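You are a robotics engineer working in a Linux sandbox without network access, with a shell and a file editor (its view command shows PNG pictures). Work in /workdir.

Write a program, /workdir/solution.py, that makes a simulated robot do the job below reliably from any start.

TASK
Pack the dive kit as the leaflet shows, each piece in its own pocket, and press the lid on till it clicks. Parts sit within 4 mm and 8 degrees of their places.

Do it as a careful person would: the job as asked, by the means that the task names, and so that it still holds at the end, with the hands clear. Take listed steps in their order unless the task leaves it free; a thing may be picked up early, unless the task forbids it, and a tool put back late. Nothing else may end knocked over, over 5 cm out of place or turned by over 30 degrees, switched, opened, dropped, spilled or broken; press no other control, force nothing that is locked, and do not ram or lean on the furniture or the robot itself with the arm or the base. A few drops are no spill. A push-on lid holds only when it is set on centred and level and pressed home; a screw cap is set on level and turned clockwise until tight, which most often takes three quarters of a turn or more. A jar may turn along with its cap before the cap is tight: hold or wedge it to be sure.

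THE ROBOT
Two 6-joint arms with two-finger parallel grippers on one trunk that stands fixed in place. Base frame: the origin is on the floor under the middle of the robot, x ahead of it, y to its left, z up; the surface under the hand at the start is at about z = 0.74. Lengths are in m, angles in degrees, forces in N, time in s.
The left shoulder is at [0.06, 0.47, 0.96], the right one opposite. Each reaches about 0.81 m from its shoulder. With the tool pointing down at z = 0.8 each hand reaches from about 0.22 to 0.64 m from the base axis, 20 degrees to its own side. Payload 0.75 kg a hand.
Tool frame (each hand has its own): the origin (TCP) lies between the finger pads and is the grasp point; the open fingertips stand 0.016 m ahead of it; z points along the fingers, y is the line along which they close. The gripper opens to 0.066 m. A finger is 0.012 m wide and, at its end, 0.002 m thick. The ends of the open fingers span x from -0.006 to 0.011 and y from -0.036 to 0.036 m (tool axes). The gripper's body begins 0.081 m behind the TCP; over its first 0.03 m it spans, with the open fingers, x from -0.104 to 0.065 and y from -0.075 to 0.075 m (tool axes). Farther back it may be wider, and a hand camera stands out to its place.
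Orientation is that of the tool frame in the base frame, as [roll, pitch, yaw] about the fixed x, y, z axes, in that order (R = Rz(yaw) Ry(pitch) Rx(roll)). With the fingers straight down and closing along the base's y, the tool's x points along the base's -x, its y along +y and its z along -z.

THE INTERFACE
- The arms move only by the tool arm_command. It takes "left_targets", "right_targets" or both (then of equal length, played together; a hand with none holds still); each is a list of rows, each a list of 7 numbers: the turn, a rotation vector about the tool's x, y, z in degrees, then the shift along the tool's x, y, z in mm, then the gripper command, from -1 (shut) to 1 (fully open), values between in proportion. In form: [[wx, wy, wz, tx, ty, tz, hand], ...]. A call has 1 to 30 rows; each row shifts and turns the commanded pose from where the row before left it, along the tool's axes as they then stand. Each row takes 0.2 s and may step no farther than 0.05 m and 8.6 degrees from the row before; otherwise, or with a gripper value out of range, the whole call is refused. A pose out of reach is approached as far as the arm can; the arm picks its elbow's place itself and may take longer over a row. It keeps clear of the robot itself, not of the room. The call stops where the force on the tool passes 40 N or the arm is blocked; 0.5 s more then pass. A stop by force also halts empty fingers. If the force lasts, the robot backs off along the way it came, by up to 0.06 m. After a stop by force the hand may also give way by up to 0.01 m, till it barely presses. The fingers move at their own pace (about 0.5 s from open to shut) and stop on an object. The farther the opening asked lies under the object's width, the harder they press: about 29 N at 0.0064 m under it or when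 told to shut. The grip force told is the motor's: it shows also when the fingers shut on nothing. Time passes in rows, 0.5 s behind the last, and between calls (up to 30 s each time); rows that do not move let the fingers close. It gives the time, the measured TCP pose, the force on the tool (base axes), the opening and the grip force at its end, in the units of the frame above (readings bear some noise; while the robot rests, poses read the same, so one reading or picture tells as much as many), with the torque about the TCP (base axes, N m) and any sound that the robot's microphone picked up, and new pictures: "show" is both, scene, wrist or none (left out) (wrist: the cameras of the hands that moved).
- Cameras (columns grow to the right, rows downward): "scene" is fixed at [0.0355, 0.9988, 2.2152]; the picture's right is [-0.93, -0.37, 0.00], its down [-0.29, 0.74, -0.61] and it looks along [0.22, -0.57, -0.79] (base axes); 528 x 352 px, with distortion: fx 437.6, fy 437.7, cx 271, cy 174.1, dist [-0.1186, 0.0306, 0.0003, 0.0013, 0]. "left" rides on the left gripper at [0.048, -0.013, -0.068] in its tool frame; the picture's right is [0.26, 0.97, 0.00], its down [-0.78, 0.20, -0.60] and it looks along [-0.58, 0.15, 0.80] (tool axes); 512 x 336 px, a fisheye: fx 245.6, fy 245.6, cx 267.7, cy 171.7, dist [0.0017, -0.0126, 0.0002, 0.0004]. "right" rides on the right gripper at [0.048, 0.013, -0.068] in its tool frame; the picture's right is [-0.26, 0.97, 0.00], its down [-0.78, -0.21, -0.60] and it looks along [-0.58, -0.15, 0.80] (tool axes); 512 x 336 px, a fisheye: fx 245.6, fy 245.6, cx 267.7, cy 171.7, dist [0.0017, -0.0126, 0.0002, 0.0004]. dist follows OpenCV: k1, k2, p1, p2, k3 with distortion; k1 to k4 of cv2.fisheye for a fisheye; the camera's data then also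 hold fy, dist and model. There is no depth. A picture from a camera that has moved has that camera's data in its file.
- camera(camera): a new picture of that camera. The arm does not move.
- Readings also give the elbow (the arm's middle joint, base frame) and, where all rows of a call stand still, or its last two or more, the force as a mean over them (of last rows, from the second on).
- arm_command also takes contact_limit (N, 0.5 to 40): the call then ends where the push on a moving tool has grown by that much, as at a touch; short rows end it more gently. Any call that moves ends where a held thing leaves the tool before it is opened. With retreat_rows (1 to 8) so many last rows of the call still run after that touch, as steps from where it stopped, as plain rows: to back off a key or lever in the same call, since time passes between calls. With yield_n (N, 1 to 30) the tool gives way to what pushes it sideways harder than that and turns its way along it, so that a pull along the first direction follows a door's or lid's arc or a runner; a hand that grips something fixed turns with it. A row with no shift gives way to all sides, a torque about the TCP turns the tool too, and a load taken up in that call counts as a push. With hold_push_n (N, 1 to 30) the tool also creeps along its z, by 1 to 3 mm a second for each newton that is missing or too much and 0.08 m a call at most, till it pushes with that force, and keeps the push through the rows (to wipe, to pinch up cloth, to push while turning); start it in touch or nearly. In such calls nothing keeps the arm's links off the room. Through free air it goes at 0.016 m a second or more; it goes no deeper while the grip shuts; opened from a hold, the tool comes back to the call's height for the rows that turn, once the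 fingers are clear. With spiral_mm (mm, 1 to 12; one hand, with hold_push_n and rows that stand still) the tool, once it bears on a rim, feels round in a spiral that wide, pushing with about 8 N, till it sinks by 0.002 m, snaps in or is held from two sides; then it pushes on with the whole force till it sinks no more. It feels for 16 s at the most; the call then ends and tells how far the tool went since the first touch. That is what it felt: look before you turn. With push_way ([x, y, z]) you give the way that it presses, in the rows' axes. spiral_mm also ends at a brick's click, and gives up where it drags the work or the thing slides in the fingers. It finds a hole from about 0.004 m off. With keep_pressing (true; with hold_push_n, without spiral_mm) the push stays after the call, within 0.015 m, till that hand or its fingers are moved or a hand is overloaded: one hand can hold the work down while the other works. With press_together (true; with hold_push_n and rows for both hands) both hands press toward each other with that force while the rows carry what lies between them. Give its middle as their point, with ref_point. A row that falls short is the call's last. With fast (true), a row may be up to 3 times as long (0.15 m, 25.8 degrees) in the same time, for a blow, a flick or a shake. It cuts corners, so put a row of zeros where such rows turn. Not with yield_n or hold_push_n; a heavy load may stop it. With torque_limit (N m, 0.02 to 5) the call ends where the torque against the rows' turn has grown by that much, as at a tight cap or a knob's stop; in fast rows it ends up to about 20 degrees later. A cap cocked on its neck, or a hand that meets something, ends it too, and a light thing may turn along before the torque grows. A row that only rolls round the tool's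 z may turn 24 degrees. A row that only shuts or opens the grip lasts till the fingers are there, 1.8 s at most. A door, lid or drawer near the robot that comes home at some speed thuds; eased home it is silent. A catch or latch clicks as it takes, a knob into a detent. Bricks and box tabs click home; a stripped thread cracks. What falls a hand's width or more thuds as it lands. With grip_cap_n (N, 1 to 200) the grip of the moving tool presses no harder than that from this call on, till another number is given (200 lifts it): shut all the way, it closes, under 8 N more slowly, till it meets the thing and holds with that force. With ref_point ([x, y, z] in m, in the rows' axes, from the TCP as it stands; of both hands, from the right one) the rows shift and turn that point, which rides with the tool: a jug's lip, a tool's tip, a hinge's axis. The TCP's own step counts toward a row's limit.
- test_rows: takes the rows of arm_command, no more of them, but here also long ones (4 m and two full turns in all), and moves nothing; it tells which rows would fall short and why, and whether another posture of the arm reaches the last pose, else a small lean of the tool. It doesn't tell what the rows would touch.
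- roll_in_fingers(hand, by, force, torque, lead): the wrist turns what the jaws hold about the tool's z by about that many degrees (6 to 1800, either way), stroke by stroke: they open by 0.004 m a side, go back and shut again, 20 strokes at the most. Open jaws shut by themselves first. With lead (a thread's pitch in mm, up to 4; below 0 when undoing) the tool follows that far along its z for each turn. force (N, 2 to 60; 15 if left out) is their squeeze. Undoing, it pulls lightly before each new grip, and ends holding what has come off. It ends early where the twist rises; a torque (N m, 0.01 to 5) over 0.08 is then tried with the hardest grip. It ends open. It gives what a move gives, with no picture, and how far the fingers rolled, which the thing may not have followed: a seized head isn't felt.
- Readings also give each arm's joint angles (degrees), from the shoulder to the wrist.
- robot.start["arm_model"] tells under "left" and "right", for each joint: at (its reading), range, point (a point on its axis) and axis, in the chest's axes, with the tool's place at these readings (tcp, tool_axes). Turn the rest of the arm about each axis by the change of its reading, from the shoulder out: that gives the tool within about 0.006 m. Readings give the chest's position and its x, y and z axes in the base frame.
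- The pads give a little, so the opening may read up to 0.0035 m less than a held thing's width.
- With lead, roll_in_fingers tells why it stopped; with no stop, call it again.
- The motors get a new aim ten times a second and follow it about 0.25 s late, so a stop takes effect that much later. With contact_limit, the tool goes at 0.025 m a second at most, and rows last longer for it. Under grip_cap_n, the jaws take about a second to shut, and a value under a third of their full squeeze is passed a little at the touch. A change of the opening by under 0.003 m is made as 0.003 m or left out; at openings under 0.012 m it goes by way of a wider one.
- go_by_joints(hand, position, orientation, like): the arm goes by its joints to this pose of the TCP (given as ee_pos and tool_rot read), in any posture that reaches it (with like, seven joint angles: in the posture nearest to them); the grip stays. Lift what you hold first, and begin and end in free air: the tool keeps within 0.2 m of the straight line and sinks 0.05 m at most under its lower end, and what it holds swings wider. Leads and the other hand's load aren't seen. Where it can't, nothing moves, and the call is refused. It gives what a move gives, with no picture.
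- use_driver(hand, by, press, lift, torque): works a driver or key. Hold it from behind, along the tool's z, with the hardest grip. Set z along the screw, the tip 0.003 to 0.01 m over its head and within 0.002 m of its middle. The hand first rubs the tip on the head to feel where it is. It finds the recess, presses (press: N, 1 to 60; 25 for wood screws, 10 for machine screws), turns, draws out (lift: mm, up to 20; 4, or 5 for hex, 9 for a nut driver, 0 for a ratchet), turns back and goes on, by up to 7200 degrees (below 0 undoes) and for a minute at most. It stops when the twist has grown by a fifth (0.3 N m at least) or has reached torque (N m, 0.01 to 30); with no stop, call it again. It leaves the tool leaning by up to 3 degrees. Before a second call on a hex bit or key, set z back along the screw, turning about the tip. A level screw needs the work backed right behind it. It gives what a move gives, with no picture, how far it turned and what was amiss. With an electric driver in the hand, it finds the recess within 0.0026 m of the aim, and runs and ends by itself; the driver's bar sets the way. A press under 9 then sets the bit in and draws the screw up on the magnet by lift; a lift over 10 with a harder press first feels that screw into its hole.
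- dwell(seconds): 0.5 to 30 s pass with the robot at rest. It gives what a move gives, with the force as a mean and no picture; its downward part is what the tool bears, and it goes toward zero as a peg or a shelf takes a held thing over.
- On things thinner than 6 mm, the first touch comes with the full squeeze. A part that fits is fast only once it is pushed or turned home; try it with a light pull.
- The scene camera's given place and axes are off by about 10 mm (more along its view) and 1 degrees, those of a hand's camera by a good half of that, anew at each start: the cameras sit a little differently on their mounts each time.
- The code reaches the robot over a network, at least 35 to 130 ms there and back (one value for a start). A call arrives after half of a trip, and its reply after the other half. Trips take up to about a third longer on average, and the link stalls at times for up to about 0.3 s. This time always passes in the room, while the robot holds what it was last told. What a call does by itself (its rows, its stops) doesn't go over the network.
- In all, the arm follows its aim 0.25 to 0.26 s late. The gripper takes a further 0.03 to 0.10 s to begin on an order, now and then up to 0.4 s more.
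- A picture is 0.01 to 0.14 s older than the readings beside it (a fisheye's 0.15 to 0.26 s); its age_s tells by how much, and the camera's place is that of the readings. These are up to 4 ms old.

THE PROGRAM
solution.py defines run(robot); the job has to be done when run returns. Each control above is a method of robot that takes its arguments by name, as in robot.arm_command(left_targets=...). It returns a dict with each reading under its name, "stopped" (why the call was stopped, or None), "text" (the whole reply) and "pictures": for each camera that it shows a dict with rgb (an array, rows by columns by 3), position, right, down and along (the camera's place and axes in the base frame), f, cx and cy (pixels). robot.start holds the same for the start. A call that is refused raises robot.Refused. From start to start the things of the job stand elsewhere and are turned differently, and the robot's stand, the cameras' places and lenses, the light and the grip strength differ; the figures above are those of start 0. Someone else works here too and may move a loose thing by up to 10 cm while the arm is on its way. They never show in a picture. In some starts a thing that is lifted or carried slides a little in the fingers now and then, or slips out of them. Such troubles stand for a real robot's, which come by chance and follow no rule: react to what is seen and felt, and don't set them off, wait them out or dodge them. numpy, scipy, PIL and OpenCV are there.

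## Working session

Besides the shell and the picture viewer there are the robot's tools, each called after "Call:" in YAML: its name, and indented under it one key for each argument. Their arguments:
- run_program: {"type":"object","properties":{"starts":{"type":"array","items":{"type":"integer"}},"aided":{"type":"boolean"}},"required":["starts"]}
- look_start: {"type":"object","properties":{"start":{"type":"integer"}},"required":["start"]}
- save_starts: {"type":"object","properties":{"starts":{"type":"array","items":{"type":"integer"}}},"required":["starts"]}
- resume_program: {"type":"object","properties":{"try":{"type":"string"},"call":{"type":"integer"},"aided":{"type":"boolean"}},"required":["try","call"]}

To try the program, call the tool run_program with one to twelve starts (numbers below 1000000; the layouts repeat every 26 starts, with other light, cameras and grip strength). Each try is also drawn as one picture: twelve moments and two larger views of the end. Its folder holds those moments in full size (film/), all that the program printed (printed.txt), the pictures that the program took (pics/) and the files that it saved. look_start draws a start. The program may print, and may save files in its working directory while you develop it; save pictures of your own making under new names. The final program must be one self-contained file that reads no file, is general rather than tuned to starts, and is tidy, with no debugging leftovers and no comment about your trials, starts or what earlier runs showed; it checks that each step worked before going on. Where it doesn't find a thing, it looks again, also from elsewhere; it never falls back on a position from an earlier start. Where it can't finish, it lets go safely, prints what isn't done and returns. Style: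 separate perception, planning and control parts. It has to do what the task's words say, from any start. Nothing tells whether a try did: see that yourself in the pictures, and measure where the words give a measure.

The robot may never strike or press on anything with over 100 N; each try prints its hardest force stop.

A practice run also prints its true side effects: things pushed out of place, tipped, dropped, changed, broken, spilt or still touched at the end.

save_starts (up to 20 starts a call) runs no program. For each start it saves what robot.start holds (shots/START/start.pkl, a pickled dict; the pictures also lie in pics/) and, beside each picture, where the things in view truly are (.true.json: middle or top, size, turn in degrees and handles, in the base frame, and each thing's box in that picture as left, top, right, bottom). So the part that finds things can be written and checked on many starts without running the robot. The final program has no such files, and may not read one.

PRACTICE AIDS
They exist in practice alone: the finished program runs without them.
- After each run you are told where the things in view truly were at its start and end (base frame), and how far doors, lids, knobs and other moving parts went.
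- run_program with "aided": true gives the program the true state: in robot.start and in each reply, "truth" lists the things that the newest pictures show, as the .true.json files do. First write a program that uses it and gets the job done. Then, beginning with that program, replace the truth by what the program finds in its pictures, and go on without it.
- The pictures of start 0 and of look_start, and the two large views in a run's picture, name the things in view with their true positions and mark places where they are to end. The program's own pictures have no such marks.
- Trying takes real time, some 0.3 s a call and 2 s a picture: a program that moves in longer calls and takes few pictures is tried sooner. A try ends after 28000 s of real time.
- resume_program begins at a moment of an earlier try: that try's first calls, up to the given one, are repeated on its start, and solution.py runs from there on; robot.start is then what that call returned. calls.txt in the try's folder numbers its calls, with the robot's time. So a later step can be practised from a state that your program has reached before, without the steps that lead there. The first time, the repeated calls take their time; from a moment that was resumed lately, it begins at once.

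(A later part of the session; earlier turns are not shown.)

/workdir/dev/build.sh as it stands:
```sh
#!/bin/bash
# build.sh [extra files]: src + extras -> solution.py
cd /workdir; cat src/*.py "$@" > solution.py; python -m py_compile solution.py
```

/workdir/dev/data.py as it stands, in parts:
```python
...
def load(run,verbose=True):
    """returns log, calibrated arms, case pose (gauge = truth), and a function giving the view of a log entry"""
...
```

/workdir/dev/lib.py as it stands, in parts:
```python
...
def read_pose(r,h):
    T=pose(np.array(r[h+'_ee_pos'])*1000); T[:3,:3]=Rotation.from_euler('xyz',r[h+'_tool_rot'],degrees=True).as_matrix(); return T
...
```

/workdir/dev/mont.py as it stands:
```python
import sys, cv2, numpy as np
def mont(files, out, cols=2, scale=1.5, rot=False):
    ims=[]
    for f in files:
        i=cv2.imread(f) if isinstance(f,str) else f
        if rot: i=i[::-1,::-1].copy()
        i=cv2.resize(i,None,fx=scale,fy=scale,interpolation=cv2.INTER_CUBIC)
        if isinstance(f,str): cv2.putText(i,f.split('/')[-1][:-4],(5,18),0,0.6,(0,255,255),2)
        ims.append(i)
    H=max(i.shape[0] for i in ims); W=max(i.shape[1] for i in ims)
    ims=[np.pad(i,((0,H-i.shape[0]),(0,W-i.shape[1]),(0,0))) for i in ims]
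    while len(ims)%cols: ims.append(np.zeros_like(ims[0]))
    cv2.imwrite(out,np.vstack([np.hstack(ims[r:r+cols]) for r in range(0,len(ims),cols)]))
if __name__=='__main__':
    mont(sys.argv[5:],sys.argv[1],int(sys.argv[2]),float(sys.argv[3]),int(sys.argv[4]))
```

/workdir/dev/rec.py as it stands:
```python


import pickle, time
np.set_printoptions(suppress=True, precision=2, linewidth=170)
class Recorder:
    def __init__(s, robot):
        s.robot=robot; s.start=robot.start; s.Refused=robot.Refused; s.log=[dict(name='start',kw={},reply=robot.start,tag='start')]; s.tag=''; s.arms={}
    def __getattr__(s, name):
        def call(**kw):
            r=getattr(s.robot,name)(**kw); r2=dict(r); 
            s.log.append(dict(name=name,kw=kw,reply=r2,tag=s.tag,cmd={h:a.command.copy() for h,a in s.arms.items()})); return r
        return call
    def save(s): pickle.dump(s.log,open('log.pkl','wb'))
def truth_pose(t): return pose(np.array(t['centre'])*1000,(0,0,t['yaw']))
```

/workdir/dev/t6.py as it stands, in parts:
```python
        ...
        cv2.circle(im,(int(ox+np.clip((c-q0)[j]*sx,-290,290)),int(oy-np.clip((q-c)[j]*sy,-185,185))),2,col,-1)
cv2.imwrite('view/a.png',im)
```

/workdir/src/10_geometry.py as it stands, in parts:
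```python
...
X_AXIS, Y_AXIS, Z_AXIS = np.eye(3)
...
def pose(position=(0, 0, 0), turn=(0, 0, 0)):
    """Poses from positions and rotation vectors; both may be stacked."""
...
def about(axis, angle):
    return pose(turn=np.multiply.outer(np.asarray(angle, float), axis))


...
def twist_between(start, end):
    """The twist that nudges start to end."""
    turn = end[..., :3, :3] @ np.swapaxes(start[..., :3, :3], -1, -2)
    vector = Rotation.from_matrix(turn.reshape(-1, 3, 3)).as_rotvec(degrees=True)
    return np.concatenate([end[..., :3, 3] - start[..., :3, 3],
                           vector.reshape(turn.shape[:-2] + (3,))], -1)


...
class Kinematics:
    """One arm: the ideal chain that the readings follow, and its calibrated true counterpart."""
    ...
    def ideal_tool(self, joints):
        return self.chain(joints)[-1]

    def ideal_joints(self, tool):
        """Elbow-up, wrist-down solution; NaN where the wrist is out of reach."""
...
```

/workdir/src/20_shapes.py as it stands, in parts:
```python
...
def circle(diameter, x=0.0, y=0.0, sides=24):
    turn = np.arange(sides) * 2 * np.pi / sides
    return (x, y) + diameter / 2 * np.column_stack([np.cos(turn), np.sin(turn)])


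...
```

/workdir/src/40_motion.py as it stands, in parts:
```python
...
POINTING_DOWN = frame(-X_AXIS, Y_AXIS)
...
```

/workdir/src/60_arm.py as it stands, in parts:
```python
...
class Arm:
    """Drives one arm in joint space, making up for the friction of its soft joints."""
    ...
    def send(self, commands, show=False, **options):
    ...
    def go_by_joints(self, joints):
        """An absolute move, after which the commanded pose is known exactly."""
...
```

```bash
cd /workdir && cat > dev/t8.py <<'EOF'
import sys; sys.path.insert(0,'dev')
from lib import *
log=pickle.load(open('runs/008_start0/log.pkl','rb')); marks=dict(pickle.load(open('runs/008_start0/marks.pkl','rb'))); K=Kinematics('right')
Q=[];C=[]
for l in log[marks['rad']:marks['end']]:
    T=pose(l[3]['right'][0]*1000); T[:3,:3]=l[3]['right'][1]; C.append(K.ideal_joints(T)); Q.append(K.ideal_joints(read_pose(l[2],'right')))
Q=np.array(Q);C=np.array(C); W,H=1750,200; im=np.full((6*H,W,3),255,np.uint8)
for j in range(6):
    for A,col,m in ((C,(255,0,0),C[:,j].mean()),(Q,(0,0,255),Q[:,j].mean())):
        p=np.c_[np.arange(len(A))*10+10,j*H+H/2-(A[:,j]-m)*70].astype(np.int32); cv2.polylines(im,[p],False,col,1); [cv2.circle(im,tuple(u),2,col,-1) for u in p]
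    cv2.putText(im,'j%d 70px/deg offset %.2f'%(j,(Q-C)[:,j].mean()),(5,j*H+15),0,0.5,(0,0,0))
cv2.imwrite('view/a.png',im); print(log[marks['rad']+3][2]['text'])
EOF
python dev/t8.py
```

```text
clock: 29.3
left_ee_pos: [0.3512, 0.399, 0.9985]
left_tool_rot: [-179.4, -0.6, -179.8]
left_contact_force: [3.3, -1.7, -1.5]
left_wrist_torque: [0.02, -0.02, 0.03]
left_gripper_width: 0.066
left_grip_force: 0.0
left_joint angles: [13.2, -9.5, 0.0, 112.5, 0.7, 77.5, 13.2]
left_elbow: [0.069, 0.4681, 1.2662]
right_ee_pos: [0.5, -0.1499, 0.8805]
right_tool_rot: [-179.8, 10.1, -160.1]
right_contact_force: [-11.0, -8.7, -0.9]
right_wrist_torque: [0.26, -0.24, 0.01]
right_gripper_width: 0.066
right_grip_force: 0.1
right_joint angles: [37.2, 36.1, 0.0, 71.5, -3.6, 62.9, 18.6]
right_elbow: [0.2391, -0.3339, 1.1671]
right joints allow a turn about the tool's z of: [150.0, -190.0]
chest position: [-0.0002, 0.0, 0.9601]
chest axes: [[1.0, 0.0, 0.0], [0.0, 1.0, 0.0], [0.0, 0.0, 1.0]]
```

View /workdir/view/a.png

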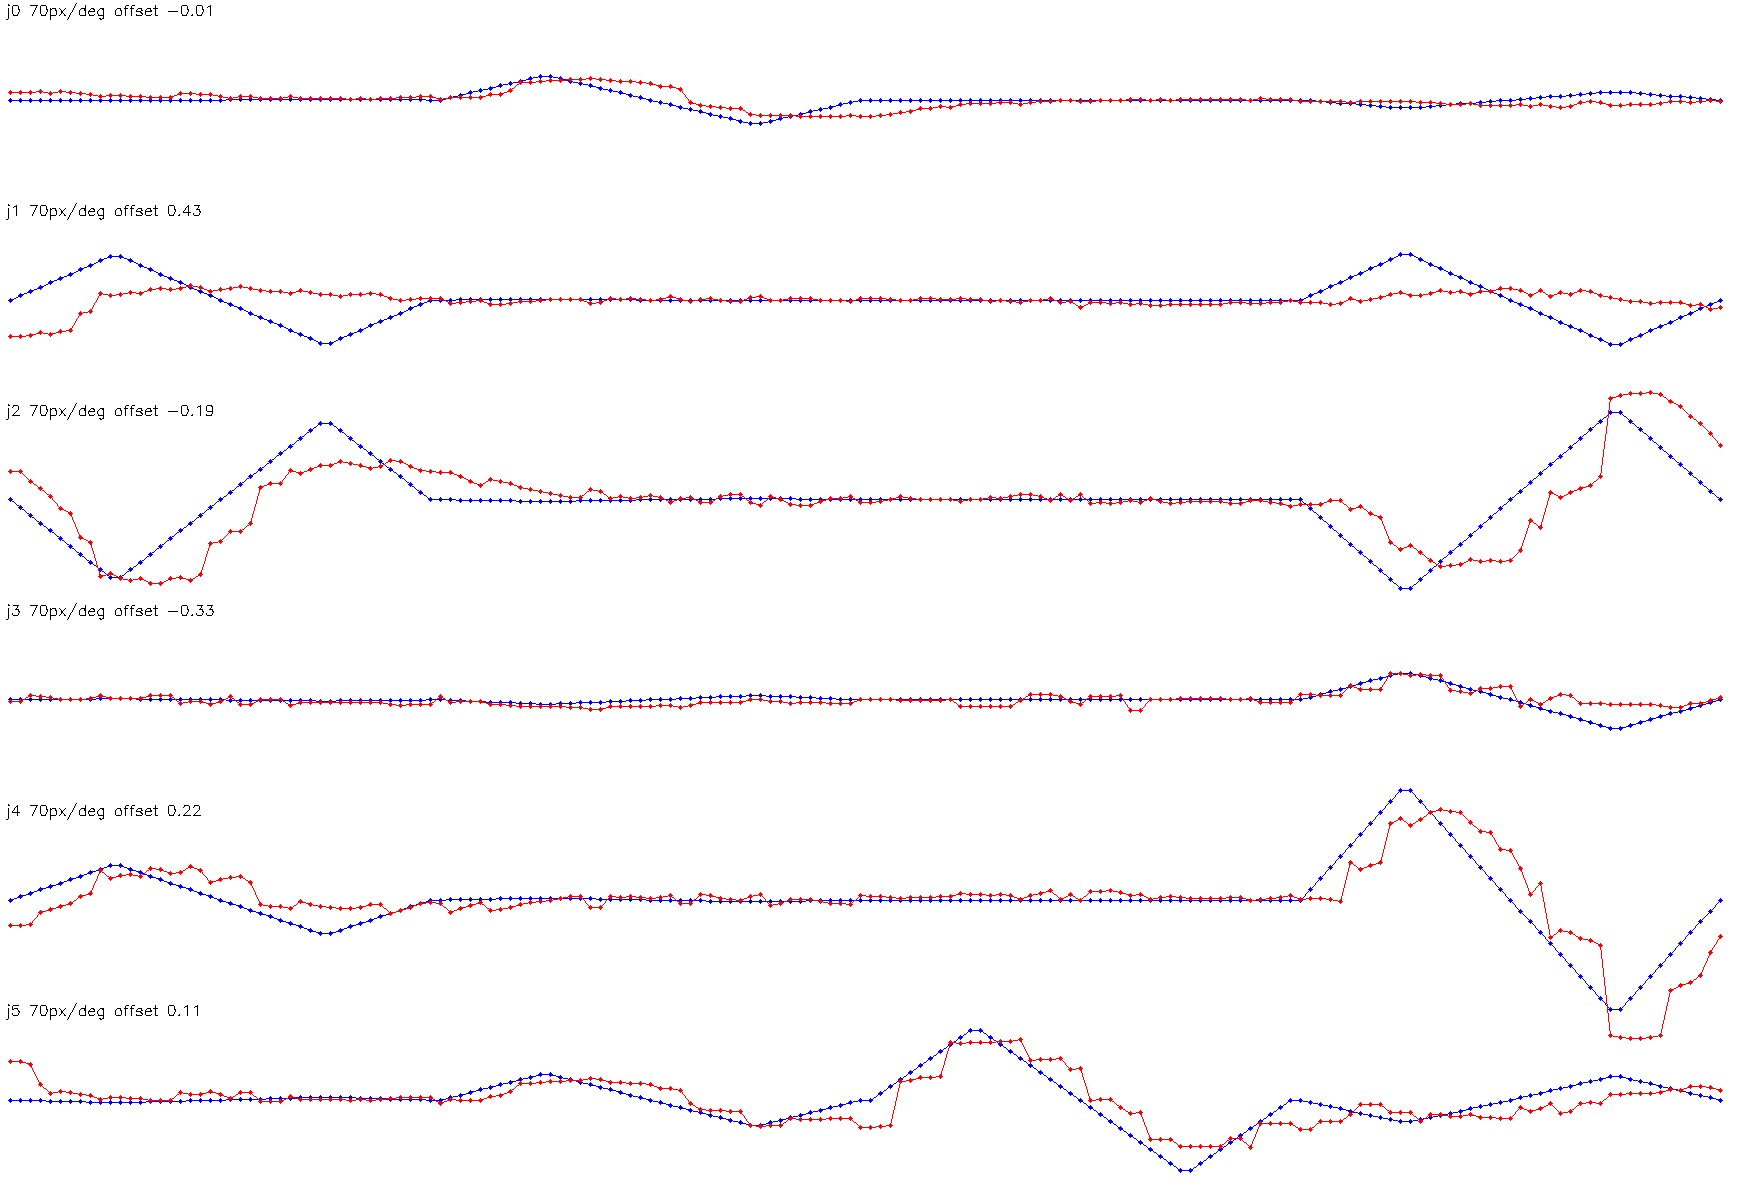

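```bash
cd /workdir && cat > dev/e7.py <<'EOF'
def run(robot):
    R=Recorder(robot); arms={h:Arm(R,h) for h in ('left','right')}; R.arms=arms; a=arms['right']; K=a.kinematics
    try:
        arms['left'].go_by_joints(arms['left'].kinematics.ideal_joints(pose((360,380,980))@POINTING_DOWN))
        T=pose((500,-150,880))@about(Z_AXIS,20)@about(Y_AXIS,-10)@POINTING_DOWN; q0=K.ideal_joints(T)
        tri=np.r_[np.linspace(0,1,6)[1:],np.linspace(1,-1,11)[1:],np.linspace(-1,0,6)[1:]]
        for mode in ('plain','wig2','wig5','joints'):
            R.tag='x'; a.go_by_joints(q0+[0,-5,0,0,0,0]); a.go_by_joints(q0)
            R.tag=mode
            for dq in ([.4,0,0,0,0,0],[0,0,1,0,0,0],[0,0,0,0,1,0],[0,0,0,1,0,0],[0,-.5,1,0,-1.2,0]):
                for d in tri:
                    q=q0+d*np.array(dq)
                    if mode=='plain': a.send([q])
                    elif mode=='joints': a.go_by_joints(q); R.log[-1]['cmd']['right']=q
                    else: a.send([q+[0,0,0,0,0,int(mode[3])],q])
        print(R.log[-1]['reply']['text'][-300:])
    finally: R.save()
EOF
dev/build.sh dev/rec.py dev/e7.py
```

```text
(no output)
```

Call:
run_program:
  starts: [0]
  aided: true

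```text
start 0: the program ran to its end; ended at 377 s after 409 calls; force stops 0; side effects: none; picture: runs/011_start0/film.png
truly, at the start (base frame, m): silver housing middle [0.61, -0.19, 0.768], turned -85.0 degrees; kit camera middle [0.65, -0.32, 0.763], turned 18.0 degrees; twin charger middle [0.64, -0.449, 0.762], turned 1.0 degrees; yellow float middle [0.389, -0.279, 0.762], turned -156.0 degrees; green dive light middle [0.315, -0.2, 0.76], turned -167.0 degrees; blue buckle middle [0.337, -0.359, 0.761], turned -178.0 degrees; blue buckle middle [0.553, -0.474, 0.758], turned 36.0 degrees; red filter middle [0.5, -0.21, 0.774], turned 0.0 degrees; purple filter middle [0.5, -0.24, 0.774], turned 0.0 degrees; orange filter middle [0.5, -0.18, 0.774], turned 0.0 degrees; white battery middle [0.583, -0.376, 0.765], turned -4.0 degrees; white battery middle [0.5, -0.315, 0.769], turned 0.0 degrees; white battery middle [0.5, -0.345, 0.769], turned 0.0 degrees; black knob screw middle [0.411, -0.587, 0.762], turned 22.0 degrees; black knob screw middle [0.482, -0.464, 0.761], turned 173.0 degrees; clear case lid middle [0.475, 0.325, 0.779], turned 1.0 degrees
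truly, at the end (base frame, m): silver housing middle [0.61, -0.19, 0.768], turned -85.0 degrees; kit camera middle [0.65, -0.32, 0.763], turned 18.0 degrees; twin charger middle [0.64, -0.449, 0.762], turned 1.0 degrees; yellow float middle [0.389, -0.279, 0.762], turned -156.0 degrees; green dive light middle [0.315, -0.2, 0.76], turned -167.0 degrees; blue buckle middle [0.337, -0.359, 0.761], turned -178.0 degrees; blue buckle middle [0.553, -0.474, 0.758], turned 36.0 degrees; red filter middle [0.5, -0.21, 0.774], turned 0.0 degrees; purple filter middle [0.5, -0.24, 0.774], turned 0.0 degrees; orange filter middle [0.5, -0.18, 0.774], turned 0.0 degrees; white battery middle [0.583, -0.376, 0.765], turned -4.0 degrees; white battery middle [0.5, -0.315, 0.769], turned 0.0 degrees; white battery middle [0.5, -0.345, 0.769], turned 0.0 degrees; black knob screw middle [0.411, -0.587, 0.762], turned 22.0 degrees; black knob screw middle [0.482, -0.464, 0.761], turned 173.0 degrees; clear case lid middle [0.475, 0.325, 0.779], turned 1.0 degrees
 3.4, 2.0]
right_wrist_torque: [-0.3, 0.23, 0.02]
right_gripper_width: 0.066
right_grip_force: 0.2
right_joint angles: [37.1, 37.2, 0.0, 71.3, -3.2, 63.5, 18.2]
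right_elbow: [0.2421, -0.332, 1.163]
chest position: [-0.0002, 0.0, 0.9601]
chest axes: [[1.0, 0.0, 0.0], [0.0, 1.0, 0.0], [0.0, 0.0, 1.0]]
```

```bash
cd /workdir && cat > dev/t8.py <<'EOF'
import sys; sys.path.insert(0,'dev')
from lib import *
log=pickle.load(open('runs/011_start0/log.pkl','rb')); K=Kinematics('right')
W,H=1800,180; im=np.full((6*H,W,3),255,np.uint8)
for k,mode in enumerate(('plain','wig2','wig5','joints')):
  L=[l for l in log if l['tag']==mode]; C=np.array([l['cmd']['right'] for l in L]); Q=np.array([K.ideal_joints(read_pose(l['reply'],'right')) for l in L])
  print(mode,(L[-1]['reply']['clock']-L[0]['reply']['clock'])/len(L),(Q-C).mean(0))
  for j in range(6):
    for A,col,m in ((C,(255,0,0),C[:,j].mean()),(Q,(0,0,255),Q[:,j].mean())):
        p=np.c_[np.arange(len(A))*4.4+5+k*450,j*H+H/2-(A[:,j]-m)*70].astype(np.int32); cv2.polylines(im,[p],False,col,1); [cv2.circle(im,tuple(u),1,col,-1) for u in p]
    cv2.putText(im,mode+' j%d'%j,(5+k*450,j*H+15),0,0.5,(0,0,0))
cv2.imwrite('view/a.png',im)
EOF
python dev/t8.py
```

```text
plain 0.8069999999999999 [-0.03  0.86  0.37  0.03  0.04 -0.02]
wig2 1.017 [-0.01  0.91  0.38  0.05  0.01  0.28]
wig5 1.0079999999999998 [-0.02  0.95  0.3   0.06  0.08  0.27]
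joints 0.805 [-0.04  0.83  0.35  0.08  0.01 -0.03]
```

View /workdir/view/a.png

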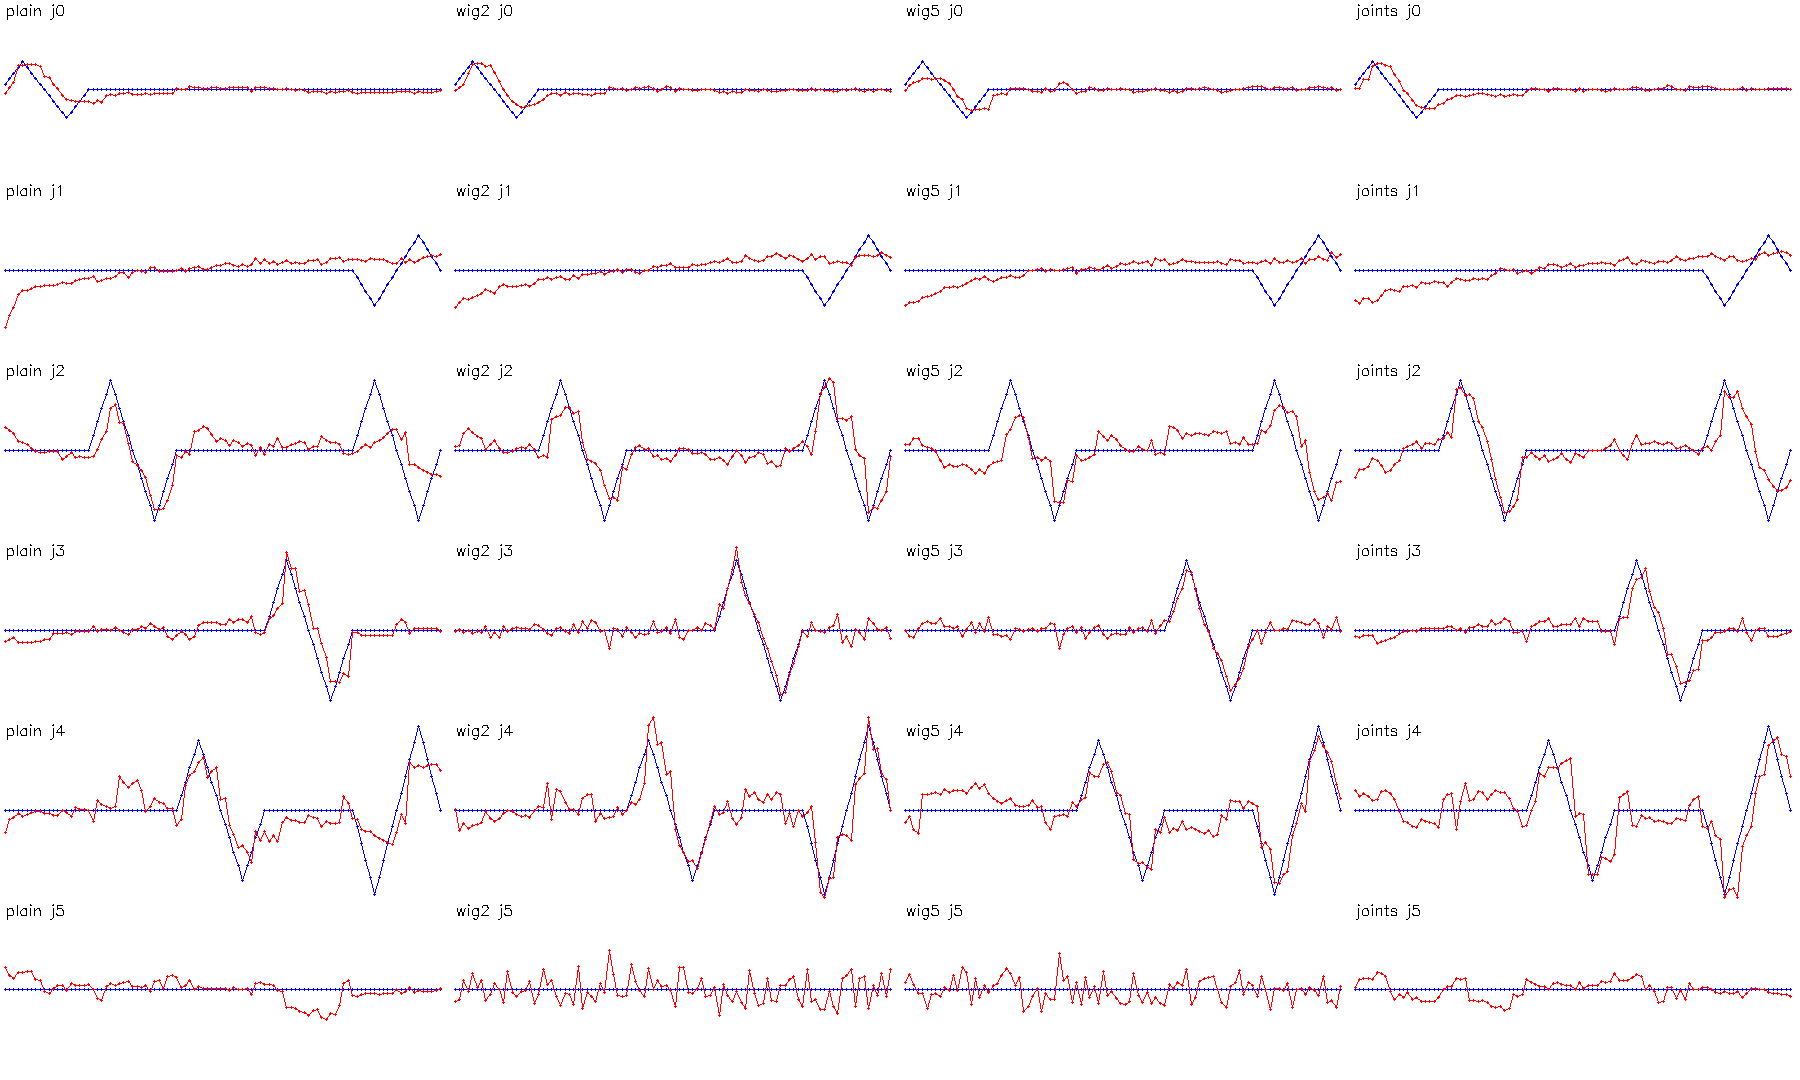

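```bash
cd /workdir && cat > dev/t8.py <<'EOF'
import sys; sys.path.insert(0,'dev')
from lib import *
log=pickle.load(open('runs/011_start0/log.pkl','rb')); K=Kinematics('right')
W,H=1800,230; im=np.full((4*H,W,3),255,np.uint8)
for k,mode in enumerate(('plain','wig2','wig5','joints')):
  L=[l for l in log if l['tag']==mode]; C=np.array([l['cmd']['right'] for l in L]); Q=np.array([K.ideal_joints(read_pose(l['reply'],'right')) for l in L])
  Rz=about(Z_AXIS,37)[:3,:3]; E=twist_between(K.ideal_tool(C),K.ideal_tool(Q)); E=np.c_[E[:,:3]@Rz,E[:,3:]@Rz]
  print(mode,E.std(0),np.diff(E,axis=0).std(0))
  for i,(j,sc) in enumerate(((0,30),(1,30),(3,100),(4,100))):
    p=np.c_[np.arange(len(E))*4.4+5+k*450,i*H+H/2-(E[:,j]-E[:,j].mean())*sc].astype(np.int32); cv2.polylines(im,[p],False,(0,0,255),1); cv2.line(im,(0,i*H+H//2),(W,i*H+H//2),(200,200,200))
    cv2.putText(im,mode+' '+['radial 30px/mm','tang 30px/mm','','roll 100px/deg','pitch'][j],(5+k*450,i*H+15),0,0.5,(0,0,0))
cv2.imwrite('view/a.png',im)
EOF
python dev/t8.py
```

```text
plain [1.   0.91 1.93 0.13 0.3  0.15] [0.52 0.44 0.53 0.1  0.15 0.07]
wig2 [0.92 0.71 2.12 0.07 0.29 0.18] [0.64 0.43 0.79 0.09 0.17 0.24]
wig5 [1.03 0.71 2.42 0.07 0.27 0.15] [0.62 0.41 0.64 0.08 0.16 0.2 ]
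joints [1.   0.81 2.37 0.12 0.3  0.14] [0.6  0.43 0.67 0.09 0.18 0.07]
```

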